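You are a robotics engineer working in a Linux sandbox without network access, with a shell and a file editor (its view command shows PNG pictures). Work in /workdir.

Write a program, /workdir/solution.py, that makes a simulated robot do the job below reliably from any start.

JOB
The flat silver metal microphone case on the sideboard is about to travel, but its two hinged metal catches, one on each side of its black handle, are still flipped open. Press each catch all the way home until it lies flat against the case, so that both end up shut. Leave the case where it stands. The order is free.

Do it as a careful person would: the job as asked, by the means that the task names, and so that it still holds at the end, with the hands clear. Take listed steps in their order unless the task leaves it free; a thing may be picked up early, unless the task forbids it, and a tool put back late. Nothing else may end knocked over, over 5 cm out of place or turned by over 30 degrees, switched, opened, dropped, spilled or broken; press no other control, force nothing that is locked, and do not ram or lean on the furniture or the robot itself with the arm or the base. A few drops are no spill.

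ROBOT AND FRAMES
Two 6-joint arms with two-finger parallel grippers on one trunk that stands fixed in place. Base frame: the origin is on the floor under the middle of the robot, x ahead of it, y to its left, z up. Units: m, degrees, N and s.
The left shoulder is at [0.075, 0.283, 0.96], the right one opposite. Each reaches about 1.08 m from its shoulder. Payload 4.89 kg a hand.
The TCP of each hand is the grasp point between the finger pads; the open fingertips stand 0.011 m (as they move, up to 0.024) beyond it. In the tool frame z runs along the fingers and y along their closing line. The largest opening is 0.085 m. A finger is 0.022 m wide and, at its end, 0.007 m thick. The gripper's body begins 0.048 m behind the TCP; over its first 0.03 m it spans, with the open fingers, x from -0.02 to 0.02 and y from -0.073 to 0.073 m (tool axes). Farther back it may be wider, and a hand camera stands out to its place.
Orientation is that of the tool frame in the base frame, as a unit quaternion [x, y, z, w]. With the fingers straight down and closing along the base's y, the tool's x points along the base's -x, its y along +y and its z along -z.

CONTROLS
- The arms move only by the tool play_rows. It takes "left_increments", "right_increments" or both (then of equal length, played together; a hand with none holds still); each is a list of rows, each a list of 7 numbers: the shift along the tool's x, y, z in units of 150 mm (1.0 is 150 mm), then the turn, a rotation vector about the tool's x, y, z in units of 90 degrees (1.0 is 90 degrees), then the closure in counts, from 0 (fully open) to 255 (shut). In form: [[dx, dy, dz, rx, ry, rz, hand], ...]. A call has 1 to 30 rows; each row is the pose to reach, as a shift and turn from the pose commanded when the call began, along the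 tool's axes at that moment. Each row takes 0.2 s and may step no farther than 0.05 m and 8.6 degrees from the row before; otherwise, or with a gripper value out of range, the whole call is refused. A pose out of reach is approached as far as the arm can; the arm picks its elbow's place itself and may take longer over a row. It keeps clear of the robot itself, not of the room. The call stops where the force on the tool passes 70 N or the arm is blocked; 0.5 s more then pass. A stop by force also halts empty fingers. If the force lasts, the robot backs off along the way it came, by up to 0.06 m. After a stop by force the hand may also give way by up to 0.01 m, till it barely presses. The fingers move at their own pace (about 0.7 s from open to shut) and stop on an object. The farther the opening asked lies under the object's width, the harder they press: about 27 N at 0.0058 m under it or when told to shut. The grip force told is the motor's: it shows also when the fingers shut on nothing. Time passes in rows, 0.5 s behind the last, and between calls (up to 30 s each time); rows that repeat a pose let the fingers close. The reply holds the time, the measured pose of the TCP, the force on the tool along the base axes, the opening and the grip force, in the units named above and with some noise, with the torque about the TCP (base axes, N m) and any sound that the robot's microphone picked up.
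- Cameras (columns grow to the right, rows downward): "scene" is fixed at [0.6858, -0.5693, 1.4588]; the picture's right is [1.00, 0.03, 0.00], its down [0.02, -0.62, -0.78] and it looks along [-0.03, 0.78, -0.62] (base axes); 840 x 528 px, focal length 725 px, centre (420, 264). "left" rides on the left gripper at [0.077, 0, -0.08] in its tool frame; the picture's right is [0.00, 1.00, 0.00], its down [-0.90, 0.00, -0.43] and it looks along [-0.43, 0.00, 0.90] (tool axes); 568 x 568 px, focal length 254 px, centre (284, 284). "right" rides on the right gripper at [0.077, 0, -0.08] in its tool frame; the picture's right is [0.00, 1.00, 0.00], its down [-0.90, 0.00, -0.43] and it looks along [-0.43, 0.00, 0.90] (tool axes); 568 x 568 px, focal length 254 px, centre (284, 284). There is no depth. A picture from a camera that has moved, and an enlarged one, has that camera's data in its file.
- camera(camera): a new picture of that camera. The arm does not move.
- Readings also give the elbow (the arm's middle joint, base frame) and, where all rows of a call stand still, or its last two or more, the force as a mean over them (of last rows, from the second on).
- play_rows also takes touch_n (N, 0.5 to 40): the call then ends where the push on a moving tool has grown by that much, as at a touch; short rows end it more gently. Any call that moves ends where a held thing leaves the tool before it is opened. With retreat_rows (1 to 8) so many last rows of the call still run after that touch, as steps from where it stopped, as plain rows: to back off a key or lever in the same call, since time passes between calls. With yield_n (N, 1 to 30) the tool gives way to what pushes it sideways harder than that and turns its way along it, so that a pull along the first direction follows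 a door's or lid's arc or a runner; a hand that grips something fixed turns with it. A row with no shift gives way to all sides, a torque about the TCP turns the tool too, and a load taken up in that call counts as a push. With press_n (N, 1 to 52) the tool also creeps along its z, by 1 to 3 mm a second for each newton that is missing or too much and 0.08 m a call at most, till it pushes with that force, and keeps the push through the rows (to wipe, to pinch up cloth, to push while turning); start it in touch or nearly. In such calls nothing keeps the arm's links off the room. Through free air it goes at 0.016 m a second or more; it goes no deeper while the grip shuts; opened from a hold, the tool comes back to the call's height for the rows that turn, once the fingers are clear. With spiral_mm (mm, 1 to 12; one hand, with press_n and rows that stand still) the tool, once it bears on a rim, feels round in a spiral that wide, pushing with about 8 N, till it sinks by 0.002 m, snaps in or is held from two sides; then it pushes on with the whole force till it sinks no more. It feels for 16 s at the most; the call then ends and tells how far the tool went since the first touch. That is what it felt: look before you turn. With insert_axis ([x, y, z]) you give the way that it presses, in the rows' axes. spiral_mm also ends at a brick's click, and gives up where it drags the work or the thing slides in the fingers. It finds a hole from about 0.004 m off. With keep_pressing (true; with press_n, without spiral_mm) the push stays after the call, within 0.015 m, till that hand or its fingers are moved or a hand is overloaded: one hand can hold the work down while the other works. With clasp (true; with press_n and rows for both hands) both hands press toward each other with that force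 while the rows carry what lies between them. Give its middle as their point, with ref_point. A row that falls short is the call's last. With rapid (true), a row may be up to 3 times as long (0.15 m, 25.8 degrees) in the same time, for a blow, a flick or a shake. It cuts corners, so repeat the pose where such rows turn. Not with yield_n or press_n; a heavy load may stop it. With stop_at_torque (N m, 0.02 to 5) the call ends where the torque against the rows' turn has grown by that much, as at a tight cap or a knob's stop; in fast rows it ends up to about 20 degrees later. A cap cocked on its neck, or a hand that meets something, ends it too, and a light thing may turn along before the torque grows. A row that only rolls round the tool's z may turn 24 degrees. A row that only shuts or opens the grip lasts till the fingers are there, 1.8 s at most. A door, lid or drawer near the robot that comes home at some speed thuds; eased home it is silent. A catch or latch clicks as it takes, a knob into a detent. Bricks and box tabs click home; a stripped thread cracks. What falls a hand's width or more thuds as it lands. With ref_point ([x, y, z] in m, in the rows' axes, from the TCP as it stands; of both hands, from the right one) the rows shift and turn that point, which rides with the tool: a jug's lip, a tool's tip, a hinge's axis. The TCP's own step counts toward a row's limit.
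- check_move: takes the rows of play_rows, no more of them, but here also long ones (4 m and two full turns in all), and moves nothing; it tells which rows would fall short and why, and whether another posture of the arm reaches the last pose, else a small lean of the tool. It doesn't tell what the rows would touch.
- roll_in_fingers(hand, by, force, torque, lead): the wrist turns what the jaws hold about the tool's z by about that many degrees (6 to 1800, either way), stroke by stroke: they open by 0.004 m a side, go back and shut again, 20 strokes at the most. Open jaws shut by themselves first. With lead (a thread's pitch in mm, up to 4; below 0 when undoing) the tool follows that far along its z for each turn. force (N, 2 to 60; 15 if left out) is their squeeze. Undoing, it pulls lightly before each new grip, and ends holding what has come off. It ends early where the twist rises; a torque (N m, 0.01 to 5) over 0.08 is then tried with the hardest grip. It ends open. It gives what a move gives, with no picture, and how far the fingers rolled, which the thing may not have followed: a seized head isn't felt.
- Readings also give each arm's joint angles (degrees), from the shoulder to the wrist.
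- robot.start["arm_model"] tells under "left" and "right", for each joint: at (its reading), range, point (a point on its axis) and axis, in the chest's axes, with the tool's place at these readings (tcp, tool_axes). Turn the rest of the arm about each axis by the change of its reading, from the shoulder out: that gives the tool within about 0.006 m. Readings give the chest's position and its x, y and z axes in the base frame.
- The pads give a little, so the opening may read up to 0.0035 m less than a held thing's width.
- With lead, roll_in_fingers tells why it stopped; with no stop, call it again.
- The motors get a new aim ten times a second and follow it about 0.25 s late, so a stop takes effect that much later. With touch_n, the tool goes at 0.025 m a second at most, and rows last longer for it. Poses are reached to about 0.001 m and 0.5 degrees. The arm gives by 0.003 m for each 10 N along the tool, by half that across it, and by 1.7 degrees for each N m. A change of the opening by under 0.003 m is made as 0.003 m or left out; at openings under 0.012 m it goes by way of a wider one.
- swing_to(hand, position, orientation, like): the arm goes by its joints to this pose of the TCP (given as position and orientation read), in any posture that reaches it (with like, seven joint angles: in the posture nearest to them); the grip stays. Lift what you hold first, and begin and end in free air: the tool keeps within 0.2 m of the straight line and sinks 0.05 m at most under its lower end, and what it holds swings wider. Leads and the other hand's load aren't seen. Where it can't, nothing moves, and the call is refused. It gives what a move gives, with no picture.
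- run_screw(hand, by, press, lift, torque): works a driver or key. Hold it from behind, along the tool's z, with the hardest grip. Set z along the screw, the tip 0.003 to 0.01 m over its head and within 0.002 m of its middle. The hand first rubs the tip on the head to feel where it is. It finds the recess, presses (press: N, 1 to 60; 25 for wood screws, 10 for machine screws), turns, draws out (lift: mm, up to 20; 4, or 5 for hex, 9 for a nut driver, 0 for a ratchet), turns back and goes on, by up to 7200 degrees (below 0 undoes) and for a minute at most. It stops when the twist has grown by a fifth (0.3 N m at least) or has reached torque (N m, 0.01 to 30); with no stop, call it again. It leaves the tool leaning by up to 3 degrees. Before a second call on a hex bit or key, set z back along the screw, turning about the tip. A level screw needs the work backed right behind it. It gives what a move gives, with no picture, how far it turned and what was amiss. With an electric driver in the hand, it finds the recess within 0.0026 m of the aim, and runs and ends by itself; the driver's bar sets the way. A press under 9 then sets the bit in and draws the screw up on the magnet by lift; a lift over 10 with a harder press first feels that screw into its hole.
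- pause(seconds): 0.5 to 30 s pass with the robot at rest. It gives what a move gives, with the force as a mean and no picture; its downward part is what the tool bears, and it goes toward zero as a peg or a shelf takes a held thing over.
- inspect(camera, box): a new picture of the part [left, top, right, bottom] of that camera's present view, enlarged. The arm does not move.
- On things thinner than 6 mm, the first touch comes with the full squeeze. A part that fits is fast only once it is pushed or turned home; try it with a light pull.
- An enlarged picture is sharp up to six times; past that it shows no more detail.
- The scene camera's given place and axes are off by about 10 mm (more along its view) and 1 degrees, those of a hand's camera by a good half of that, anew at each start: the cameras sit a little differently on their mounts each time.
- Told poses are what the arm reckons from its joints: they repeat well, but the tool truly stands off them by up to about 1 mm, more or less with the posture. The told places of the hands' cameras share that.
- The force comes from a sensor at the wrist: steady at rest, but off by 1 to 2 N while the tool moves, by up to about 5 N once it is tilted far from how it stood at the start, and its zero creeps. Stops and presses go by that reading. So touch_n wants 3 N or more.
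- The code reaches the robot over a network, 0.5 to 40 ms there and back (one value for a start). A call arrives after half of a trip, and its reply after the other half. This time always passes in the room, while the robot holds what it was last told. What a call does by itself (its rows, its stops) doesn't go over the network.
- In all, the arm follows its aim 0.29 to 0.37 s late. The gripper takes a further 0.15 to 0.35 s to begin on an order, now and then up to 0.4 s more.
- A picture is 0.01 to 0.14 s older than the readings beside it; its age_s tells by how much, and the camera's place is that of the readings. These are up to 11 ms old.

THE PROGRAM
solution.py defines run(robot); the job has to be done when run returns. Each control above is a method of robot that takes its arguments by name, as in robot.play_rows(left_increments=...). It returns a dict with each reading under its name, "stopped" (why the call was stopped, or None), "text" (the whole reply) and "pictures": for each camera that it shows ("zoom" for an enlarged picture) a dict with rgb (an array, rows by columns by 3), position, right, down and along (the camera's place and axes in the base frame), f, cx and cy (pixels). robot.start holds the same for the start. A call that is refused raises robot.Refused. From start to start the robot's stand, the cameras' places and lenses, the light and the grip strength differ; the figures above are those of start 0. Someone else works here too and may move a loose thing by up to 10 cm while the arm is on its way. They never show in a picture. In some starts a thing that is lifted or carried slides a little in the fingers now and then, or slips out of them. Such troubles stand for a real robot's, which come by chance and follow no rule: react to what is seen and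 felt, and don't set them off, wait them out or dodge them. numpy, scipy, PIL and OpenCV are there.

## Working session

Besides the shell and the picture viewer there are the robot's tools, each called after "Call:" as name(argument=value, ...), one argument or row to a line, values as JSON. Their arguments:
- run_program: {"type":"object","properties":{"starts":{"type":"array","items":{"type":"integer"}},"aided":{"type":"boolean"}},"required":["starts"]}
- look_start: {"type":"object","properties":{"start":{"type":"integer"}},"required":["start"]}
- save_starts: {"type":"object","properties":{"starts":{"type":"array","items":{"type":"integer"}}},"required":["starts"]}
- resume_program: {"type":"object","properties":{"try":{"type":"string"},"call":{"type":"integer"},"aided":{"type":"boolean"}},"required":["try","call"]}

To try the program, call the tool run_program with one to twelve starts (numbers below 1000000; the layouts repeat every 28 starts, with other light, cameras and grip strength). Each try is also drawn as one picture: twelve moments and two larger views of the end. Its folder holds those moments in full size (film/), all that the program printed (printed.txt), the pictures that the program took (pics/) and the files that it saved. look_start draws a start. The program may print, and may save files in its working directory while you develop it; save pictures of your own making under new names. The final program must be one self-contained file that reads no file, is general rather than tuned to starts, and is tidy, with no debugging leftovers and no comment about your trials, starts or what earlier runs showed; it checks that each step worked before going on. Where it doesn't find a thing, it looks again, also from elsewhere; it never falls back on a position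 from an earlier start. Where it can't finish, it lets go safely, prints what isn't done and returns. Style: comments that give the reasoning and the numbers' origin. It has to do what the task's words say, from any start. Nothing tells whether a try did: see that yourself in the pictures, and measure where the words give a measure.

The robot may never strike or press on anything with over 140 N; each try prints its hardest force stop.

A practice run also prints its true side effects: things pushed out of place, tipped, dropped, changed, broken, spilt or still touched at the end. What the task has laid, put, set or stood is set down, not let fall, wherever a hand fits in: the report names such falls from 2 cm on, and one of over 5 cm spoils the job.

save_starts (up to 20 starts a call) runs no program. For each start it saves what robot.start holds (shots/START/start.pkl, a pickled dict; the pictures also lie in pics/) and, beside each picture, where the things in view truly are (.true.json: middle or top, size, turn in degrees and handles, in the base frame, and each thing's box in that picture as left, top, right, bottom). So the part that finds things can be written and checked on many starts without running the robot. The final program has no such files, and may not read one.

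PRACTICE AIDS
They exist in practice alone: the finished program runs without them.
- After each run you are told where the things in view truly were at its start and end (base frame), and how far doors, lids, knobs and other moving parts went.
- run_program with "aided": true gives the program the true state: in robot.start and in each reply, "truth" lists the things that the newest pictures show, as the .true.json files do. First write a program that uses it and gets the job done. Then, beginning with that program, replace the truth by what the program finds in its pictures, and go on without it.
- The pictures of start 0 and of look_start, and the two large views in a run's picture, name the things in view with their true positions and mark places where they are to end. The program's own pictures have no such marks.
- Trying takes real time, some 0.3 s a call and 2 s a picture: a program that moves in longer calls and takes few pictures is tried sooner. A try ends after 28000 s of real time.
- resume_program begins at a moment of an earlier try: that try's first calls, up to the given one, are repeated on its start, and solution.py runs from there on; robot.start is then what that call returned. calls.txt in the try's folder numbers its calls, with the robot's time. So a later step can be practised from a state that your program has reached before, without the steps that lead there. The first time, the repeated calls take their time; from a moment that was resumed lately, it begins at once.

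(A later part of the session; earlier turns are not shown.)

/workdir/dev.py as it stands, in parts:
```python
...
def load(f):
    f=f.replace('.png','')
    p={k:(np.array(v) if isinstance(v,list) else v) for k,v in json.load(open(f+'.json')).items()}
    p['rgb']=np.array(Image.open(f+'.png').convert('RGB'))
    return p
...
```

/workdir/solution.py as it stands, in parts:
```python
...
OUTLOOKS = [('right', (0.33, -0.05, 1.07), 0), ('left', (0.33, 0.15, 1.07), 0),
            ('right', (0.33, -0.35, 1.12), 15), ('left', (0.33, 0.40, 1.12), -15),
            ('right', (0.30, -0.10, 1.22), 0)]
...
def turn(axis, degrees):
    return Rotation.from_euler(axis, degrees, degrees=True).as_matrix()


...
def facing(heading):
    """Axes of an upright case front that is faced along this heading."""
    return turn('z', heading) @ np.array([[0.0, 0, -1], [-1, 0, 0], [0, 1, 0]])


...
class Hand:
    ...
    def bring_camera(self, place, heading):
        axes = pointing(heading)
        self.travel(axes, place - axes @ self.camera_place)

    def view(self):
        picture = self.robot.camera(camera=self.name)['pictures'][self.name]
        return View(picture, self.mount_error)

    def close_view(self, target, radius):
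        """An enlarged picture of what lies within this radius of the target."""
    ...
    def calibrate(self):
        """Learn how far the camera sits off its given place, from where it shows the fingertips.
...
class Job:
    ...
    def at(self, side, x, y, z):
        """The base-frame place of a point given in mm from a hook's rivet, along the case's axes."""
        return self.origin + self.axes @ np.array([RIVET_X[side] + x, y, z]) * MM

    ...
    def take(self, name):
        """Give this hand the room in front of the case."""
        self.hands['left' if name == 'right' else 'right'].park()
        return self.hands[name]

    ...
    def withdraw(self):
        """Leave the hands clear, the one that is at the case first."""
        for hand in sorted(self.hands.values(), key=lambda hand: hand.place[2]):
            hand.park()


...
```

```bash
cd /workdir && cat solution.py && cat t4.py && ls && ls runs shots
```

```text
"""Shut the two catches of the microphone case.

Each catch is a flat hook on the case's front. It swivels on a rivet, from lying to the left
(open, 70 degrees) to upright with its nose over a peg on the lid (shut, 0 degrees), and has a
thumb tab that stands out toward the robot. The program finds the case by fitting an outline of
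its front to pictures of a hand camera, sets the shut fingertips under the tab, pushes it round
its arc, presses it lightly against its stop, and then looks whether the hook stands upright.

Case frame: the origin lies on the front, midway between the rivets; x runs to the right, y up
and z out of the front. Shapes are in mm, poses in m, angles in degrees.
"""
import cv2
import numpy as np
from scipy.optimize import minimize
from scipy.spatial.transform import Rotation

MM = 0.001

# The case's hardware, measured in enlarged pictures of it.
RIVET_X = {'right': 114.0, 'left': -114.0}
HOOK_Z = 7.7            # the hook's face; the tab stands out 13 mm farther
HOOK_BACK = 12.8        # from the rivet to the hook's back, with which the tab is flush
OPEN_ANGLE = 70.0
SHUT_WITHIN = 2.0       # 1.7 mm at the hook's nose, and twice what a picture can tell

# The shut fingers point 40 degrees down. Much flatter, and the camera under them would hang as
# low as the top that the case lies on; much steeper, and they would not get under the tab.
PITCH = 40.0
TIP_EDGE = np.array([-11.0, 0.0, 22.2]) * MM    # middle of the pads' upper end edge, tool frame
TIP_RADIUS = 12.7       # how far the fingers stand out from that edge toward the tab, all round
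TIP_Z = HOOK_Z + 1      # that deep, they overlap the tab by 12 mm and clear the front by 9 mm
CLEAR_Z = 45.0          # in front of all that stands out: the handle ends at 30 mm

# A hook turns under 1.5 N, and the light case begins to slide at about 6 N.
GUARD_N = 4.0           # hook plus the sensor's error in motion
HOME_N = 2.5            # read at rest, where the sensor is good to 0.5 N
PRESS_STEP = 0.7        # arm and fingers give 0.5 mm per N, so a step adds 1.4 N
ATTEMPTS = 4

# A hand's camera goes to these places to search: no farther out than the hands start, a hand's
# width over the shoulders, facing ahead or inward. (hand, place, heading)
OUTLOOKS = [('right', (0.33, -0.05, 1.07), 0), ('left', (0.33, 0.15, 1.07), 0),
            ('right', (0.33, -0.35, 1.12), 15), ('left', (0.33, 0.40, 1.12), -15),
            ('right', (0.30, -0.10, 1.22), 0)]

# Least mean edge support that counts as seen: about midway between what an outline gets where
# it belongs and the best it gets on other things.
SEEN_FINGERS, SEEN_FRONT, SEEN_HOOK = 0.22, 0.10, 0.13


class Trouble(Exception):
    """A step did not work and cannot be put right."""


def turn(axis, degrees):
    return Rotation.from_euler(axis, degrees, degrees=True).as_matrix()


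def unit(vectors):
    return vectors / np.linalg.norm(vectors, axis=-1, keepdims=True)


def grid(*ranges):
    return np.stack(np.meshgrid(*ranges), axis=-1).reshape(-1, len(ranges))


def facing(heading):
    """Axes of an upright case front that is faced along this heading."""
    return turn('z', heading) @ np.array([[0.0, 0, -1], [-1, 0, 0], [0, 1, 0]])


def pointing(heading):
    """Tool axes for this heading: fingers side by side, PITCH down, camera underneath."""
    return turn('z', heading) @ turn('y', 90 + PITCH)


# ---------------------------------------------------------------------------------------------
# Outlines. One row per edge point: place (3), direction (3), radius of the round part whose
# silhouette it is, and whether it is known which side of the edge is the brighter one.

def line(corners, step, radius=0.0, signed=False):
    corners = np.array(corners, float)
    rows = []
    for a, b in zip(corners[:-1], corners[1:]):
        count = max(1, round(np.linalg.norm(b - a) / step))
        rows += [[*(a + (b - a) * (k + 0.5) / count) * MM, *unit(b - a), radius * MM, signed]
                 for k in range(count)]
    return np.array(rows)


def ring(centre, radius, count):
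    return np.array([[*np.array(centre) * MM, np.cos(t), np.sin(t), 0, radius * MM, 0]
                     for t in np.linspace(0, 2 * np.pi, count, endpoint=False)])


def front_outline(step):
    """What does not move on the front: frame strips, seam, ball corners, pegs and handle."""
    parts = [line([(-165, y, 0), (165, y, 0)], 3 * step)
             for y in (-39.4, -22.0, 13.7, 26.4, 37.1, 47.6, 65.9)]
    for side in (-1, 1):
        parts += [line([(side * x, -10, 0), (side * x, 40, 0)], step) for x in (172.2, 190.7)]
        parts += [ring((side * 181.2, y, -3), 11.9, round(40 / step)) for y in (-24.2, 53.4)]
    parts += [ring((x, 39, 10.7), 3.4, round(24 / step)) for x in RIVET_X.values()]
    half = [(50.8, -10, 0), (46.3, -10, 18.5), (41.4, -10, 24.5)]
    handle = half + [(-x, y, z) for x, y, z in half[::-1]]
    parts += [line(way, step, radius=5.3, signed=True) for way in (handle, handle[::-1])]
    return np.vstack(parts)


def hook_outline(side, angle):
    """A hook's face and rivet. The tab is left out: it mirrors the hook and shows false edges."""
    corners = [(-HOOK_BACK, 50), (8.8, 50), (8.8, 44.3), (-5.8, 44.3), (-5.8, 7), (6, 7),
               (6, -7.4), (-HOOK_BACK, -7.4), (-HOOK_BACK, 28)]
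    edges = np.vstack([line([(x, y, HOOK_Z) for x, y in corners], 1.5),
                       ring((0, 0, HOOK_Z), 3.7, 12)])
    spin = turn('z', angle)
    edges[:, :3] = edges[:, :3] @ spin.T + [RIVET_X[side] * MM, 0, 0]
    edges[:, 3:6] = edges[:, 3:6] @ spin.T
    return edges


def finger_outline():
    """The shut fingertips from the camera's side, tool frame: black backs round grey pads."""
    back = [(7.5, 7, 18.5), (7.5, 10.6, 18.5), (7.5, 12.7, 13.4), (7.5, 12.7, -8)]
    other_back = [(x, -y, z) for x, y, z in back[::-1]]
    pad_end = [(11, -5.75, 15), (11, -5.75, 22.2), (11, 5.75, 22.2), (11, 5.75, 15)]
    pad_root = [(11, -5.75, 12), (11, -5.75, -12), (11, 5.75, -12), (11, 5.75, 12)]
    return np.vstack([line(way, 1.0, signed=True) for way in (back, other_back, pad_end, pad_root)])


# ---------------------------------------------------------------------------------------------
# Fitting outlines to pictures. A pose is (axes as columns, origin) in the base frame.

class View:
    """A picture, reduced to how strong and which way its edges are."""

    def __init__(self, picture, mount_error):
        self.axes = np.array([picture[name] for name in ('right', 'down', 'along')], float)
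        self.place = np.array(picture['position'], float) + mount_error @ self.axes
        self.f = picture['f']
        self.centre = np.array([picture['cx'], picture['cy']]) - 0.5
        # The logarithm makes edges alike in light and shade; the 20 keeps the grain of black down.
        self.grey = np.log(picture['rgb'].astype(np.float32).mean(axis=2) + 20)
        smooth = cv2.GaussianBlur(self.grey, (0, 0), 0.7)
        slope = (cv2.Sobel(smooth, -1, 1, 0) + 1j * cv2.Sobel(smooth, -1, 0, 1)) / 8
        # Strength levels off from 4 % a pixel on, so glints count no more than plain edges.
        signed = slope / (np.abs(slope) + 0.04)
        # With its angle doubled, an edge is the same whichever side is brighter, as chrome needs.
        unsigned = signed ** 2 / (np.abs(signed) + 1e-6)
        self.field = np.dstack([signed.real, signed.imag, unsigned.real, unsigned.imag])
        self.ridges = {}

    def ray(self, pixel):
        return unit(np.append((pixel - self.centre) / self.f, 1) @ self.axes)

    def project(self, edges, axes, origins):
        """Pixels and picture normals of the edge points, for each of several poses."""
        to_camera = (self.axes @ axes).transpose(0, 2, 1)
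        points = edges[:, :3] @ to_camera + ((origins - self.place) @ self.axes.T)[:, None]
        normals = unit(np.cross(edges[:, 3:6] @ to_camera, points))
        points = points + edges[:, 6:7] * normals
        pixels = self.centre + self.f * points[..., :2] / np.maximum(points[..., 2:], 0.01)
        return pixels.astype(np.float32), unit(normals[..., :2])

    def support(self, edges, axes, origins, blur):
        """For each pose, how well the outline lies on like-directed edges, give or take blur px."""
        if blur not in self.ridges:
            # Less the wider surroundings, so that a merely stripy region earns nothing.
            self.ridges[blur] = (cv2.GaussianBlur(self.field, (0, 0), blur)
                                 - cv2.GaussianBlur(self.field, (0, 0), 4 * blur))
        means = []
        for k in range(0, len(origins), 500):
            pixels, normals = self.project(edges, axes[k:k + 500], origins[k:k + 500])
            found = cv2.remap(self.ridges[blur], pixels, None, cv2.INTER_LINEAR)
            c, s = normals[..., 0], normals[..., 1]
            signed = found[..., 0] * c + found[..., 1] * s
            unsigned = found[..., 2] * (c * c - s * s) + found[..., 3] * 2 * c * s
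            means.append(np.where(edges[:, 7] > 0, signed, unsigned).mean(axis=1))
        return np.concatenate(means)

    def in_sight(self, edges, axes, origin):
        pixels = self.project(edges, axes[None], origin[None])[0][0]
        return edges[np.all((pixels > 0) & (pixels < self.grey.shape[::-1]), axis=1)]


def climb(view, edges, axes, origin, blurs, may_turn=True):
    """From this pose uphill in support, through ever smaller blurs: (support, axes, origin)."""
    centre = edges[:, :3].mean(axis=0)
    pixel = np.linalg.norm(origin + axes @ centre - view.place) / view.f
    free = 6 if may_turn else 3

    def poses(x):
        # Scaled so that a unit of each unknown shifts the outline by roughly a pixel.
        x = np.pad(x, ((0, 0), (0, 6 - free))) * pixel
        turned = axes @ Rotation.from_rotvec(x[:, 3:] / [0.03, 0.05, 0.1]).as_matrix()
        return turned, origin + (x[:, :3] * [1, 1, 2]) @ view.axes + (axes - turned) @ centre

    def loss(x, blur):
        nudges = 0.3 * np.vstack([np.zeros(free), np.eye(free), -np.eye(free)])
        values = -30 * view.support(edges, *poses(x + nudges), blur)
        return values[0], (values[1:free + 1] - values[free + 1:]) / 0.6

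    x = np.zeros(free)
    for blur in blurs:
        best = minimize(loss, x, args=(blur,), jac=True, method='L-BFGS-B',
                        options={'maxiter': 40, 'ftol': 1e-5})
        x = best.x
    turned, moved = poses(x[None])
    return -best.fun / 30, turned[0], moved[0]


def best_fit(view, edges, axes, origins, blurs, may_turn=True):
    """Climb from the four best of many guessed poses and keep the highest summit."""
    axes = np.broadcast_to(axes, (len(origins), 3, 3))
    ranked = np.argsort(-view.support(edges, axes, origins, blurs[0]))
    fits = [climb(view, edges, axes[k], origins[k], blurs, may_turn) for k in ranked[:4]]
    return max(fits, key=lambda fit: fit[0])


def dark_bars(view, count=6):
    """Rays to the plainest level dark bars on a bright ground; the handle is one of them."""
    depth = np.zeros_like(view.grey)
    for thick in (3, 4, 6, 8, 11, 15):      # the handle's thickness in px from 0.9 to 0.2 m
        bar = cv2.blur(view.grey, (5 * thick + 1 - thick % 2, thick // 2 | 1))
        ground = np.minimum(np.roll(bar, thick, axis=0), np.roll(bar, -thick, axis=0))
        depth = np.maximum(depth, ground - bar)
    peaks = np.argwhere((depth > 0.05) & (depth == cv2.dilate(depth, np.ones((15, 41)))))
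    rays = [view.ray(peak[::-1]) for peak in sorted(peaks, key=lambda peak: -depth[tuple(peak)])]
    # Down to 8 degrees under the level, the hand's own fingers fill the picture.
    return [ray for ray in rays if ray[2] < -np.sin(np.radians(8))][:count]


def search_front(view):
    """Look for the case anywhere in the picture: its pose, or None."""
    # Each bar may be any part of the handle, at any distance within reach, turned either way.
    distance, heading, along = grid(np.geomspace(0.2, 0.9, 50), np.arange(-48, 49, 4),
                                    np.arange(-30, 31, 5)).T
    axes = facing(heading)
    on_handle = np.column_stack([along, np.tile([-10, 24.5], (len(along), 1))]) * MM
    to_origin = -np.einsum('kij,kj->ki', axes, on_handle)
    best = (SEEN_FRONT, None, None)
    for ray in dark_bars(view):
        origins = view.place + distance[:, None] * ray + to_origin
        _, *pose = best_fit(view, front_outline(8), axes, origins, (2,))
        best = max(best, climb(view, front_outline(3), *pose, (2, 1)), key=lambda fit: fit[0])
    return None if best[1] is None else best[1:]


def hook_angle(view, side, axes, origin):
    """The angle at which the hook's outline fits best: (support, angle)."""
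    angles = np.arange(-10, OPEN_ANGLE + 15, 0.25)
    rivet = np.array([RIVET_X[side] * MM, 0, 0])
    turned = axes @ turn('z', angles)
    support = view.support(hook_outline(side, 0), turned, origin + (axes - turned) @ rivet, 1.5)
    return support.max(), angles[support.argmax()]


def fit_hook(view, side, axes, origin):
    """Fit a close view of one hook, near the known pose: (axes, origin, angle), or None."""
    front = view.in_sight(front_outline(2), axes, origin)
    shifts = grid(np.arange(-14, 15, 1), np.arange(-10, 11, 1), (-8, -4, 0, 4, 8)) * MM
    _, axes, origin = best_fit(view, front, axes, origin + shifts @ axes.T, (3, 1.5), False)
    _, angle = hook_angle(view, side, axes, origin)
    both = np.vstack([front, hook_outline(side, angle)])
    _, axes, origin = climb(view, both, axes, origin, (3, 1.5))
    support, angle = hook_angle(view, side, axes, origin)
    return (axes, origin, angle) if support > SEEN_HOOK else None


# ---------------------------------------------------------------------------------------------

class Hand:
    """One arm with its camera. It keeps the commanded pose, since rows count from that."""

    def __init__(self, robot, name):
        self.robot, self.name = robot, name
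        self.reply = robot.start
        self.axes, self.place = self.measured()
        lens = robot.start['pictures'][name]
        self.f, self.centre = lens['f'], np.array([lens['cx'], lens['cy']])
        self.picture_size = np.array(lens['rgb'].shape[1::-1])
        self.camera_axes = np.array([lens[k] for k in ('right', 'down', 'along')]) @ self.axes
        self.camera_place = (lens['position'] - self.place) @ self.axes
        self.mount_error = None
        self.parked = False

    def measured(self):
        return (Rotation.from_quat(self.reply[f'{self.name}_orientation']).as_matrix(),
                np.array(self.reply[f'{self.name}_position'], float))

    def play(self, poses, **options):
        """Go through these (axes, place) with the fingers shut. False if the call was stopped."""
        self.parked = False
        for k in range(0, len(poses), 30):
            batch = poses[k:k + 30]
            rows = [[*((place - self.place) @ self.axes / 0.15).tolist(),
                     *(Rotation.from_matrix(self.axes.T @ axes).as_rotvec(True) / 90).tolist(), 255]
                    for axes, place in batch]
            self.reply = self.robot.play_rows(**{f'{self.name}_increments': rows}, **options)
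            if self.reply['stopped']:
                self.axes, self.place = self.measured()
                return False
            self.axes, self.place = batch[-1]
        return True

    def move(self, axes, place, step=0.04, **options):
        """Go straight to a pose, in rows within the limits, and rest there for two more."""
        spin = Rotation.from_matrix(self.axes.T @ axes).as_rotvec()
        shift = place - self.place
        count = 1 + int(max(np.linalg.norm(shift) / step, np.degrees(np.linalg.norm(spin)) / 7.5))
        return self.play([(self.axes @ Rotation.from_rotvec(spin * t).as_matrix(),
                           self.place + shift * t)
                          for t in [*np.arange(1, count + 1) / count, 1, 1]], **options)

    def travel(self, axes, place):
        """A move through free air, which has to arrive."""
        if not self.move(axes, place):
            raise Trouble(f"the {self.name} arm was stopped: {self.reply['stopped']}")
        if np.linalg.norm(self.measured()[1] - place) > 0.01:
            self.axes, self.place = self.measured()
            raise Trouble(f'the {self.name} arm does not reach {place.round(2)}')

    def force(self):
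        return np.array(self.reply[f'{self.name}_mean force'])

    def park(self):
        """Back and out to its own side, clear of the furniture and of the other arm's way."""
        if not self.parked:
            self.travel(pointing(0), np.array([0.45, 0.48 if self.name == 'left' else -0.48, 1.15]))
            self.parked = True

    def bring_camera(self, place, heading):
        axes = pointing(heading)
        self.travel(axes, place - axes @ self.camera_place)

    def view(self):
        picture = self.robot.camera(camera=self.name)['pictures'][self.name]
        return View(picture, self.mount_error)

    def close_view(self, target, radius):
        """An enlarged picture of what lies within this radius of the target."""
        error = np.zeros(3) if self.mount_error is None else self.mount_error
        seen = self.camera_axes @ ((target - self.place) @ self.axes - self.camera_place) - error
        half = min(self.f * radius / seen[2], self.picture_size.min() / 2)
        middle = np.clip(self.centre + self.f * seen[:2] / seen[2], half, self.picture_size - half)
        box = [int(edge) for edge in (*(middle - half), *(middle + half))]
        return View(self.robot.inspect(camera=self.name, box=box)['pictures']['zoom'], error)

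    def calibrate(self):
        """Learn how far the camera sits off its given place, from where it shows the fingertips.

        That can be more than the tab is wide. Corrected so, the camera is right at the fingertips,
        and what is left, its degree of tilt, comes to a millimetre or two at the hook.
        """
        if self.mount_error is None:
            axes, place = self.measured()
            view = self.close_view(place + axes @ [0.011, 0, 0.005], 0.04)
            across = np.arange(-24, 25)
            guesses = place + grid(across, across, np.arange(-24, 25, 6)) * MM @ view.axes
            _, _, seen = best_fit(view, finger_outline()[::2], axes, guesses, (5,), False)
            support, _, seen = climb(view, finger_outline(), axes, seen, (3, 1.5), False)
            if support > SEEN_FINGERS:
                self.mount_error = view.axes @ (place - seen)
        return self.mount_error is not None


class Job:
    def __init__(self, robot):
        self.hands = {name: Hand(robot, name) for name in ('left', 'right')}
        self.axes = self.origin = None      # the case's pose as last seen
        self.shut = dict.fromkeys(RIVET_X, False)

    def at(self, side, x, y, z):
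        """The base-frame place of a point given in mm from a hook's rivet, along the case's axes."""
        return self.origin + self.axes @ np.array([RIVET_X[side] + x, y, z]) * MM

    def heading(self):
        return np.degrees(np.arctan2(-self.axes[1, 2], -self.axes[0, 2]))

    def take(self, name):
        """Give this hand the room in front of the case."""
        self.hands['left' if name == 'right' else 'right'].park()
        return self.hands[name]

    def find_case(self):
        for name, place, heading in OUTLOOKS:
            hand = self.take(name)
            hand.bring_camera(np.array(place), heading)
            pose = hand.calibrate() and search_front(hand.view())
            if pose:
                self.axes, self.origin = pose
                return
        raise Trouble('the case was not seen from anywhere')

    def look_at_hook(self, side):
        """Measure a hook from close by, with the hand on its side: (hand, angle).

        The case is loose and may have been moved, so where the hook is not where it was, the
        search begins anew; the next look is then taken from a little to one side.
        """
        for aside in (0, 25, -25, 0):
            hand = self.take('left' if self.at(side, 0, 0, 0)[1] > 0 else 'right')
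            # From here the fingers hang over the lid's height and leave the whole front in sight.
            hand.bring_camera(self.at(side, -20 + aside, 105, 185), self.heading())
            if hand.calibrate():
                view = hand.close_view(self.at(side, -10, 12, 0), 0.085)
                fit = fit_hook(view, side, self.axes, self.origin)
                if fit:
                    self.axes, self.origin, angle = fit
                    return hand, angle
            self.find_case()
        raise Trouble(f'the {side} catch could not be made out')

    def push_hook(self, hand, side, angle, guard):
        """Push a hook from this angle to its stop and draw back. Whether the stop was felt."""
        axes = pointing(self.heading())

        def tcp(x, y, z=TIP_Z):
            return self.at(side, x, y, z) - axes @ TIP_EDGE

        def behind_tab(hook):
            # The tab runs from 28 to 45 mm along the hook. The fingers begin at its inner end,
            # which keeps them 9 mm off the handle, and end at its middle.
            along = np.interp(hook, (0, OPEN_ANGLE), (37, 30))
            return (turn('z', hook) @ [-HOOK_BACK - TIP_RADIUS, along, 0])[:2]

        # In 8 degrees (4 mm) behind the tab, and round to 4 degrees (2.5 mm) short of home.
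        arc = [behind_tab(hook) for hook in np.linspace(max(angle, 0) + 8, 4, 18)]
        home = False
        if (hand.move(axes, tcp(*arc[0], CLEAR_Z), step=0.005, touch_n=guard)
                and hand.move(axes, tcp(*arc[0]), step=0.004, touch_n=guard)):
            unloaded = hand.force()
            if hand.play([(axes, tcp(*point)) for point in arc], touch_n=guard):
                # The last of the way goes step by step, so that the case is not shoved along.
                # It allows for 5 mm beyond where the picture puts the stop.
                for extra in np.arange(PRESS_STEP, 7.5, PRESS_STEP):
                    if not hand.move(axes, tcp(arc[-1][0] + extra, arc[-1][1])):
                        break
                    home = (unloaded - hand.force()) @ self.axes[:, 0] > HOME_N
                    if home:
                        break
        self.draw_back(hand)
        return home

    def draw_back(self, hand):
        """Off the tab first, lest the pads drag the hook along, then straight out from the front."""
        hand.travel(hand.axes, hand.place + self.axes @ np.array([-4, -1, 2]) * MM)
        hand.travel(hand.axes, hand.place + self.axes[:, 2] * CLEAR_Z * MM)

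    def shut_hook(self, side):
        hand, angle = self.look_at_hook(side)
        felt = False
        for attempt in range(ATTEMPTS):
            if angle < SHUT_WITHIN and (felt or attempt == 0):
                break
            # A stiff hook gets a little more force each time, still too little to do harm.
            felt = self.push_hook(hand, side, angle, GUARD_N + attempt)
            hand, angle = self.look_at_hook(side)
        self.shut[side] = angle < SHUT_WITHIN
        print(f'The {side} catch stands at {angle:.1f} degrees (0 is shut).')

    def withdraw(self):
        """Leave the hands clear, the one that is at the case first."""
        for hand in sorted(self.hands.values(), key=lambda hand: hand.place[2]):
            hand.park()


def run(robot):
    job = Job(robot)
    try:
        job.find_case()
        for side in RIVET_X:
            job.shut_hook(side)
    except (Trouble, robot.Refused) as why:
        print(f'Given up: {why}')
    try:
        job.withdraw()
    except (Trouble, robot.Refused) as why:
        print(f'The hands could not be drawn back: {why}')
    for side, shut in job.shut.items():
        if not shut:
            print(f'Not done: the {side} catch is not shut.')
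import solution as S, numpy as np, glob, pickle, time, sys
from dev import load
from scipy.spatial.transform import Rotation
def getrun(d):
    log,T=pickle.load(open(d+'/log.pkl','rb'))
    g=sorted(f for f in glob.glob(d+'/pics/*.png') if '/000_' not in f)
    return {l[0]:(load(f),l) for l,f in zip(log,g)},T
print(S.pointing(0).round(2))
oc=S.climb; rec=[]
def climb(v,e,a,o,b,m=True):
    r=oc(v,e,a,o,b,m)
    if b==(2,1): rec.append(round(r[0],3))
    return r
S.climb=climb
for d in sorted(glob.glob('runs/007_*')):
    P,T=getrun(d); pic,l=P['tips']
    v=S.View(pic,np.zeros(3)); R=Rotation.from_quat(l[4]).as_matrix(); p=np.array(l[3])
    sh=S.grid(np.arange(-20,21,1.),np.arange(-20,21,1.),np.arange(-18,19,6.))*.001
    s,_,o=S.best_fit(v,S.finger_outline(),R,p+sh@v.axes,(6,3,1.5),False); off=v.axes@(p-o)
    print(d,round(s,2),off.round(4))
    piv={k:np.array(T[f'microphone case {k} catch']['pivot']) for k in ('left','right')}
    for tag in ('survey2','front','survey'):
        rec.clear(); t=time.time()
        pose=S.search_front(S.View(P[tag][0],off))
        print('  ',tag,rec,None if pose is None else [((pose[1]+pose[0]@[S.RIVET_X[k]*.001,0,.007]-piv[k])*1000).round(1) for k in piv],round(time.time()-t,1))
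    for tag in ('right open','right shut','left open','left shut'):
        k=tag.split()[0]; v=S.View(P[tag][0],off); t=time.time()
        a,o,ang=S.fit_hook(v,k,*pose)
        print('  ',tag,ang,round(S.hook_angle(v,k,a,o)[0],3),((o+a@[S.RIVET_X[k]*.001,0,.007]-piv[k])*1000).round(1),round(time.time()-t,1))
D.pkl
D2.pkl
ba.py
dev.py
devvis.py
lib.py
m0.png
m1.png
mont.py
pics
runs
shots
solution.py
start0
summ.py
t1.py
t2.py
t3.py
t4.py
v.png
v2.png
vis.py
runs:
003_start6
004_start6
005_start6
006_start6
007_start0
007_start1
007_start12
007_start2
007_start5
007_start7

shots:
0
1
10
11
12
13
14
15
16
17
18
19
2
20
21
22
23
24
25
26
27
3
4
5
6
7
8
9
```

```bash
cd /workdir && cat devvis.py dev.py mont.py lib.py && ls runs/007_start0/pics
```

```text
from vis import *
from dev import load
from PIL import Image
import glob,pickle
def overlay(pic,view,edges,axes,origin,scale=1,rot=True):
    im=cv2.resize(pic['rgb'],None,fx=scale,fy=scale,interpolation=cv2.INTER_CUBIC)
    im=(255*(im/255)**0.7).astype(np.uint8)
    px,n=view.project(edges,axes[None],origin[None])
    for p,nn,e in zip((px[0]+.5)*scale-.5,n[0],edges):
        cv2.circle(im,(int(p[0]*16),int(p[1]*16)),16,(0,255,255),-1,cv2.LINE_AA,4)
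        if e[7]>0: cv2.line(im,(int(p[0]),int(p[1])),(int(p[0]+4*nn[0]),int(p[1]+4*nn[1])),(255,0,0))
    return im[::-1,::-1] if rot else im
def tile(ims,cols,out='v.png'):
    while len(ims)%cols: ims.append(ims[0]*0)
    Image.fromarray(np.vstack([np.hstack(ims[i:i+cols]) for i in range(0,len(ims),cols)])).save(out)
def getrun(d):
    log,T=pickle.load(open(d+'/log.pkl','rb'))
    g=sorted(f for f in glob.glob(d+'/pics/*.png') if '/000_' not in f)
    return {l[0]:(load(f),l) for l,f in zip(log,g)},T
import json,numpy as np,cv2
from PIL import Image
def load(f):
    f=f.replace('.png','')
    p={k:(np.array(v) if isinstance(v,list) else v) for k,v in json.load(open(f+'.json')).items()}
    p['rgb']=np.array(Image.open(f+'.png').convert('RGB'))
    return p
from lib import proj
def rect(pic,O,U,W,ur,wr,res):
    us=np.arange(ur[1],ur[0],-res); ws=np.arange(wr[1],wr[0],-res)
    P=O+us[None,:,None]*U+ws[:,None,None]*W
    uv=proj(pic,P).astype(np.float32)-0.5
    return cv2.remap(pic['rgb'],uv[...,0],uv[...,1],cv2.INTER_CUBIC)
def grid(im,ur,wr,res,step):
    im=im.copy(); ov=im.copy()
    for u in np.arange(np.ceil(ur[0]/step)*step,ur[1],step):
        c=int(round((ur[1]-u)/res)); cv2.line(ov,(c,0),(c,im.shape[0]),(0,255,255),1); cv2.putText(im,'%d'%round(u*1000),(c+1,12),0,0.4,(0,255,255))
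    for w in np.arange(np.ceil(wr[0]/step)*step,wr[1],step):
        c=int(round((wr[1]-w)/res)); cv2.line(ov,(0,c),(im.shape[1],c),(0,255,255),1); cv2.putText(im,'%d'%round(w*1000),(1,c-1),0,0.4,(0,255,255))
    return cv2.addWeighted(im,0.7,ov,0.3,0)
def ray(pic,uv):
    d=pic['along']+pic['right']*(uv[0]-pic['cx'])/pic['f']+pic['down']*(uv[1]-pic['cy'])/pic['f']
    return d/np.linalg.norm(d)
def tri(obs):
    A=np.zeros((3,3));b=np.zeros(3)
    for pic,uv in obs:
        d=ray(pic,uv); M=np.eye(3)-np.outer(d,d); A+=M; b+=M@pic['position']
    P=np.linalg.solve(A,b)
    return P,[np.round(proj(p,P)-uv,1) for p,uv in obs]
import sys
from PIL import Image, ImageDraw
def mont(fs,out='v.png',cols=3,size=660,rot=True):
    rows=(len(fs)+cols-1)//cols
    im=Image.new('RGB',(cols*size,rows*size))
    for i,f in enumerate(fs):
        a=Image.open(f).convert('RGB')
        if rot: a=a.rotate(180)
        a=a.resize((size,int(size*a.size[1]/a.size[0])),Image.LANCZOS)
        ImageDraw.Draw(a).text((3,3),f[-32:],fill=(0,255,255))
        im.paste(a,((i%cols)*size,(i//cols)*size))
    im.save(out)
if __name__=='__main__':
    mont(sys.argv[3:],cols=int(sys.argv[1]),size=int(sys.argv[2]))
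import numpy as np, cv2, pickle
from scipy.spatial.transform import Rotation as Rot, Slerp

def tool_R(pitch, yaw=0.0, roll=0.0):
    """pitch: degrees below the horizontal of fingers; camera on top."""
    p=np.radians(pitch)
    z=np.array([np.cos(p),0,-np.sin(p)])
    y=np.array([0,-1.0,0])
    x=np.cross(y,z)
    R=np.column_stack([x,y,z])
    return Rot.from_euler('z',yaw,degrees=True).as_matrix()@R@Rot.from_euler('z',roll,degrees=True).as_matrix()

class Arm:
    def __init__(s,robot,hand):
        s.r=robot; s.h=hand; s.last=robot.start
        s.p=np.array(s.last[hand+'_position'],float)
        s.R=Rot.from_quat(s.last[hand+'_orientation']).as_matrix()
        s.g=0 if s.last[hand+'_width']>0.04 else 255
    def sync(s,rep):
        s.last=rep
        s.p=np.array(rep[s.h+'_position'],float)
        s.R=Rot.from_quat(rep[s.h+'_orientation']).as_matrix()
    def row(s,p,R):
        d=s.R.T@(p-s.p)/0.15
        rv=Rot.from_matrix(s.R.T@R).as_rotvec(degrees=True)/90
        return [*map(float,d),*map(float,rv),s.g]
    def path(s,pts,R=None,**kw):
        R=s.R if R is None else R
        rows=[s.row(np.array(p),R) for p in pts]
        rep=s.r.play_rows(**{s.h+'_increments':rows},**kw)
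        s.last=rep
        if rep['stopped']: s.sync(rep)
        else: s.p=np.array(pts[-1],float); s.R=R
        return rep
    def go(s,p,R=None,step=0.04,g=None,hold=0,**kw):
        p=np.array(p,float); R=s.R if R is None else R
        if g is not None: s.g=g
        rv=Rot.from_matrix(s.R.T@R).as_rotvec()
        n=max(1,int(np.ceil(max(np.linalg.norm(p-s.p)/step,np.degrees(np.linalg.norm(rv))/7.5))))
        poses=[(s.p+(p-s.p)*k/n,s.R@Rot.from_rotvec(rv*k/n).as_matrix()) for k in range(1,n+1)]
        poses+=[poses[-1]]*hold
        for i in range(0,len(poses),30):
            ch=poses[i:i+30]
            rep=s.r.play_rows(**{s.h+'_increments':[s.row(*q) for q in ch]},**kw)
            s.last=rep
            if rep['stopped']:
                print('STOP',rep['stopped']); s.sync(rep); return rep
            s.p,s.R=ch[-1]
        return rep

def proj(pic,P):
    d=np.asarray(P,float)-pic['position']
    z=d@pic['along']
    return np.stack([pic['cx']+pic['f']*(d@pic['right'])/z,pic['cy']+pic['f']*(d@pic['down'])/z],-1)
def truth(rep):
    t=rep['truth']
    t=t['things'] if isinstance(t,dict) else t
    return {x['name']:x for x in t}
def zoom_at(robot,h,P,half):
    pic=robot.camera(camera=h)['pictures'][h]
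    u,v=proj(pic,P)
    return robot.inspect(camera=h,box=[int(u-half),int(v-half),int(u-half)+2*half,int(v-half)+2*half])
000_left.json
000_left.png
000_right.json
000_right.png
000_scene.json
000_scene.png
003_right.json
003_right.png
004_zoom.json
004_zoom.png
007_zoom.json
007_zoom.png
009_zoom.json
009_zoom.png
023_zoom.json
023_zoom.png
025_zoom.json
025_zoom.png
039_zoom.json
039_zoom.png
041_zoom.json
041_zoom.png
043_right.json
043_right.png
```

```bash
cd /workdir && cp solution.py main.py && cat > collect_tail.py <<'EOF'


def run(robot):
    import pickle
    def truth(rep):
        t=rep['truth']; t=t['things'] if isinstance(t,dict) else t
        return {x['name']:x for x in t}
    job = Job(robot)
    T=truth(robot.start)
    data=[]
    class Rec:
        def __init__(s,r): s.r=r; s.tag=None
        def __getattr__(s,k): return getattr(s.r,k)
        def camera(s,**kw):
            rep=s.r.camera(**kw); T.update(truth(rep)); data.append((s.tag,kw['camera'],rep['pictures'][kw['camera']],{k:v for k,v in rep.items() if k not in('pictures','truth')})); return rep
        def inspect(s,**kw):
            rep=s.r.inspect(**kw); T.update(truth(rep)); data.append((s.tag,kw['camera'],rep['pictures']['zoom'],{k:v for k,v in rep.items() if k not in('pictures','truth')})); return rep
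    rec=Rec(robot)
    for h in job.hands.values(): h.robot=rec
    for i,(name, place, heading) in enumerate(OUTLOOKS[:4]):
        hand = job.take(name)
        hand.bring_camera(np.array(place), heading)
        rec.tag=f'tips {name}'
        print(name,hand.calibrate(),hand.mount_error,hand.reply[name+'_joint angles'],hand.reply[name+'_elbow'])
        rec.tag=f'survey {i}'
        hand.view()
    piv={k:np.array(T[f'microphone case {k} catch']['pivot']) for k in ('left','right')}
    job.axes=facing(0)@turn('x',-1.75)
    job.origin=(piv['left']+piv['right'])/2-job.axes[:,2]*0.007
    for name in ('left','right'):
        for side in ('left','right'):
            hand=job.take(name)
            hand.bring_camera(job.at(side, -20, 105, 185), job.heading())
            print(name,side,hand.reply[name+'_joint angles'],hand.reply[name+'_elbow'])
            rec.tag=f'hook {name} {side}'
            hand.close_view(job.at(side, -10, 12, 0), 0.085)
    job.withdraw()
    pickle.dump((data,T,{k:h.mount_error for k,h in job.hands.items()}),open('data.pkl','wb'))
EOF
cat main.py collect_tail.py > solution.py
```

```text
(no output)
```

Call:
run_program(
  starts=[24,3,4],
  aided=true,
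)

```text
start 24: the program ran to its end; ended at 40 s after 24 calls; force stops 0; side effects: none; picture: runs/008_start24/film.png
truly, at the start (base frame, m): microphone case left catch middle [0.722, 0.124, 0.85], turned to 70.0 degrees (shut 0.0, open 70.0); microphone case right catch middle [0.723, -0.104, 0.851], turned to 70.0 degrees (shut 0.0, open 70.0); paint brush middle [0.708, 0.269, 0.812], turned -86.0 degrees; marker pen middle [0.715, -0.3, 0.809], turned -86.0 degrees; dusting cloth middle [0.858, 0.288, 0.801], its own corners [[0.753, 0.386, 0.801], [0.758, 0.189, 0.801], [0.956, 0.193, 0.801], [0.952, 0.39, 0.802]], 100% lying open; pen middle [0.75, -0.3, 0.805], turned -95.0 degrees; headphone cord middle [0.761, -0.215, 0.803]; microphone case lid middle [0.872, -0.01, 0.9], turned to -0.0 degrees (shut 0.0, open 100.0); tumbler middle [0.845, 0.5, 0.846], turned -90.0 degrees
truly, at the end (base frame, m): microphone case left catch middle [0.722, 0.124, 0.85], turned to 70.0 degrees (shut 0.0, open 70.0); microphone case right catch middle [0.723, -0.104, 0.851], turned to 70.0 degrees (shut 0.0, open 70.0)
truly, parts that move: microphone case left catch turns from 0 (shut) to 70 (open) degrees: 70 at the start, 70 to 70 on the way, 70 at the end; microphone case right catch turns from 0 (shut) to 70 (open) degrees: 70 at the start, 70 to 70 on the way, 70 at the end; microphone case lid turns from 0 (shut) to 100 (open) degrees: -0 at the start, -0 to -0 on the way, -0 at the end; top sideboard drawer slides from 0 (shut) to 308 (open) mm: 0 at the start, 0 to 0 on the way, 0 at the end; spray bottle trigger turns from 0 (shut) to 20 (open) degrees: -0 at the start, -0 to -0 on the way, -0 at the end
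right True [ 0.00933234  0.00133997 -0.02649752] [44.5, -1.9, 0.0, 125.0, 163.3, 122.2, 32.5] [0.0451, -0.4252, 1.385]
left True [-0.00729788 -0.00240775  0.00107131] [30.3, -12.7, 0.0, 135.7, 168.9, 112.7, 20.6] [-0.024, 0.4611, 1.3751]
right True [ 0.00933234  0.00133997 -0.02649752] [-29.4, -50.6, 0.0, 142.0, 131.8, 57.7, -32.3] [-0.223, -0.2531, 1.23]
left True [-0.00729788 -0.00240775  0.00107131] [-42.2, -51.1, 0.0, 140.8, 122.9, 50.0, -44.8] [-0.18, 0.1931, 1.227]
left left [20.5, 23.9, 0.0, 116.0, 187.9, 105.7, 13.8] [0.219, 0.3531, 1.349]
left right [40.3, 38.8, 0.0, 87.8, 168.7, 119.8, 28.9] [0.259, 0.2419, 1.2909]
right left [42.1, 39.3, 0.0, 86.7, 167.5, 120.8, 30.2] [0.2549, -0.2341, 1.2891]
right right [22.9, 23.6, 0.0, 116.0, 187.2, 107.2, 15.3] [0.2139, -0.3471, 1.349]

start 3: the program ran to its end; ended at 41 s after 24 calls; force stops 0; side effects: none; picture: runs/008_start3/film.png
truly, at the start (base frame, m): microphone case left catch middle [0.672, 0.124, 0.85], turned to 70.0 degrees (shut 0.0, open 70.0); microphone case right catch middle [0.673, -0.104, 0.851], turned to 70.0 degrees (shut 0.0, open 70.0); paint brush middle [0.658, 0.269, 0.812], turned -86.0 degrees; dusting cloth middle [0.808, 0.288, 0.801], its own corners [[0.703, 0.386, 0.801], [0.708, 0.189, 0.801], [0.906, 0.193, 0.801], [0.902, 0.39, 0.802]], 100% lying open; marker pen middle [0.665, -0.3, 0.809], turned -86.0 degrees; spray bottle trigger middle [0.943, 0.404, 1.025], turned to -0.0 degrees (shut 0.0, open 20.0); tumbler middle [0.795, 0.5, 0.846], turned -90.0 degrees; headphone cord middle [0.711, -0.215, 0.803]; pen middle [0.7, -0.3, 0.805], turned -95.0 degrees; spray bottle middle [0.955, 0.37, 0.935], turned -70.0 degrees; microphone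 case lid middle [0.822, -0.01, 0.9], turned to -0.0 degrees (shut 0.0, open 100.0); lid middle [0.935, 0.52, 1.01], turned -90.0 degrees; sponge middle [0.955, 0.23, 0.816]; microphone case middle [0.803, -0.011, 0.839], turned -90.0 degrees; water bottle middle [0.935, 0.52, 0.906], turned -90.0 degrees
truly, at the end (base frame, m): microphone case left catch middle [0.672, 0.124, 0.85], turned to 70.0 degrees (shut 0.0, open 70.0); microphone case right catch middle [0.673, -0.104, 0.851], turned to 70.0 degrees (shut 0.0, open 70.0); marker pen middle [0.665, -0.3, 0.809], turned -86.0 degrees; headphones middle [0.745, -0.65, 0.837], turned -78.0 degrees
truly, parts that move: microphone case left catch turns from 0 (shut) to 70 (open) degrees: 70 at the start, 70 to 70 on the way, 70 at the end; microphone case right catch turns from 0 (shut) to 70 (open) degrees: 70 at the start, 70 to 70 on the way, 70 at the end; spray bottle trigger turns from 0 (shut) to 20 (open) degrees: -0 at the start, -0 to -0 on the way, -0 at the end; microphone case lid turns from 0 (shut) to 100 (open) degrees: -0 at the start, -0 to -0 on the way, -0 at the end; top sideboard drawer slides from 0 (shut) to 308 (open) mm: 0 at the start, 0 to 0 on the way, 0 at the end
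right True [ 0.00317614 -0.00441274 -0.00557701] [43.3, -0.8, 0.0, 124.5, 164.9, 121.7, 31.0] [0.051, -0.4191, 1.385]
left True [ 0.00170229 -0.00579619 -0.0032596 ] [30.3, -12.9, 0.0, 135.7, 168.5, 112.8, 20.7] [-0.0251, 0.462, 1.374]
right True [ 0.00317614 -0.00441274 -0.00557701] [-26.5, -46.9, 0.0, 141.8, 136.5, 59.5, -29.6] [-0.214, -0.275, 1.2509]
left True [ 0.00170229 -0.00579619 -0.0032596 ] [-42.3, -51.1, 0.0, 140.8, 122.8, 50.1, -45.0] [-0.1799, 0.1921, 1.2271]
left left [22.5, 19.5, 0.0, 123.1, 190.2, 106.9, 15.1] [0.189, 0.3589, 1.3608]
left right [43.2, 35.3, 0.0, 94.4, 170.7, 121.8, 31.2] [0.2339, 0.2469, 1.3069]
right left [44.4, 36.8, 0.0, 91.5, 168.6, 122.5, 32.3] [0.237, -0.2369, 1.3011]
right right [24.7, 20.7, 0.0, 121.1, 189.1, 108.7, 16.5] [0.1939, -0.3512, 1.357]

start 4: the program ran to its end; ended at 40 s after 24 calls; force stops 0; side effects: none; picture: runs/008_start4/film.png
truly, at the start (base frame, m): microphone case left catch middle [0.722, 0.074, 0.85], turned to 70.0 degrees (shut 0.0, open 70.0); microphone case right catch middle [0.723, -0.154, 0.851], turned to 70.0 degrees (shut 0.0, open 70.0); paint brush middle [0.708, 0.219, 0.812], turned -86.0 degrees; dusting cloth middle [0.858, 0.238, 0.801], its own corners [[0.753, 0.336, 0.801], [0.758, 0.139, 0.801], [0.956, 0.143, 0.801], [0.952, 0.34, 0.802]], 100% lying open; marker pen middle [0.715, -0.35, 0.809], turned -86.0 degrees; spray bottle trigger middle [0.993, 0.354, 1.025], turned to -0.0 degrees (shut 0.0, open 20.0); microphone case lid middle [0.872, -0.06, 0.9], turned to -0.0 degrees (shut 0.0, open 100.0); headphone cord middle [0.761, -0.265, 0.803]; pen middle [0.75, -0.35, 0.805], turned -95.0 degrees; tumbler middle [0.845, 0.45, 0.846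], turned -90.0 degrees; spray bottle middle [1.005, 0.32, 0.935], turned -70.0 degrees; microphone case middle [0.853, -0.061, 0.839], turned -90.0 degrees
truly, at the end (base frame, m): microphone case left catch middle [0.722, 0.074, 0.85], turned to 70.0 degrees (shut 0.0, open 70.0); microphone case right catch middle [0.723, -0.154, 0.851], turned to 70.0 degrees (shut 0.0, open 70.0)
truly, parts that move: microphone case left catch turns from 0 (shut) to 70 (open) degrees: 70 at the start, 70 to 70 on the way, 70 at the end; microphone case right catch turns from 0 (shut) to 70 (open) degrees: 70 at the start, 70 to 70 on the way, 70 at the end; spray bottle trigger turns from 0 (shut) to 20 (open) degrees: -0 at the start, -0 to -0 on the way, -0 at the end; microphone case lid turns from 0 (shut) to 100 (open) degrees: -0 at the start, -0 to -0 on the way, -0 at the end; top sideboard drawer slides from 0 (shut) to 308 (open) mm: 0 at the start, 0 to 0 on the way, 0 at the end
right True [-0.00214217  0.00057395  0.00028116] [43.6, -0.5, 0.0, 124.4, 164.8, 121.9, 31.4] [0.0519, -0.418, 1.3851]
left True [-0.00107719  0.00239313 -0.01252675] [30.6, -12.4, 0.0, 135.6, 169.0, 113.2, 20.9] [-0.0222, 0.461, 1.3749]
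right True [-0.00214217  0.00057395  0.00028116] [-25.9, -46.9, 0.0, 142.0, 137.0, 60.2, -29.2] [-0.2161, -0.2779, 1.2498]
left True [-0.00107719  0.00239313 -0.01252675] [-42.6, -51.3, 0.0, 140.8, 122.2, 49.4, -45.3] [-0.1788, 0.19, 1.226]
left left [25.8, 26.7, 0.0, 111.0, 184.7, 109.6, 17.3] [0.2292, 0.3309, 1.34]
left right [43.5, 43.2, 0.0, 79.6, 163.6, 121.9, 31.4] [0.2659, 0.215, 1.2698]
right left [38.1, 36.6, 0.0, 92.8, 172.4, 118.4, 26.9] [0.2551, -0.258, 1.301]
right right [17.0, 22.3, 0.0, 119.1, 190.2, 103.1, 11.2] [0.2121, -0.3659, 1.353]
```

```bash
cd /workdir && cat > t5.py <<'EOF'
import pickle,numpy as np,glob,sys
from scipy.spatial.transform import Rotation
for d in sorted(glob.glob('runs/008*')):
    data,T,me=pickle.load(open(d+'/data.pkl','rb'))
    print(d,me)
    for tag,h,pic,rep in data:
        R=Rotation.from_quat(rep[h+'_orientation']).as_matrix(); p=np.array(rep[h+'_position'])
        print(' ',tag,h,((pic['position']-p)@R).round(4),(np.array(pic['along'])@R).round(3),round(pic['f'],1),pic['rgb'].shape)
EOF
python3 t5.py; python3 mont.py 4 480 $(ls runs/008_start24/pics/*.png | grep -v /000_)
```

```text
runs/008_start24 {'left': array([-0.00729788, -0.00240775,  0.00107131]), 'right': array([ 0.00933234,  0.00133997, -0.02649752])}Traceback (most recent call last):
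  File "/workdir/t5.py", line 7, in <module>
    R=Rotation.from_quat(rep[h+'_orientation']).as_matrix(); p=np.array(rep[h+'_position'])
                         ~~~^^^^^^^^^^^^^^^^^^
KeyError: 'right_orientation'
```

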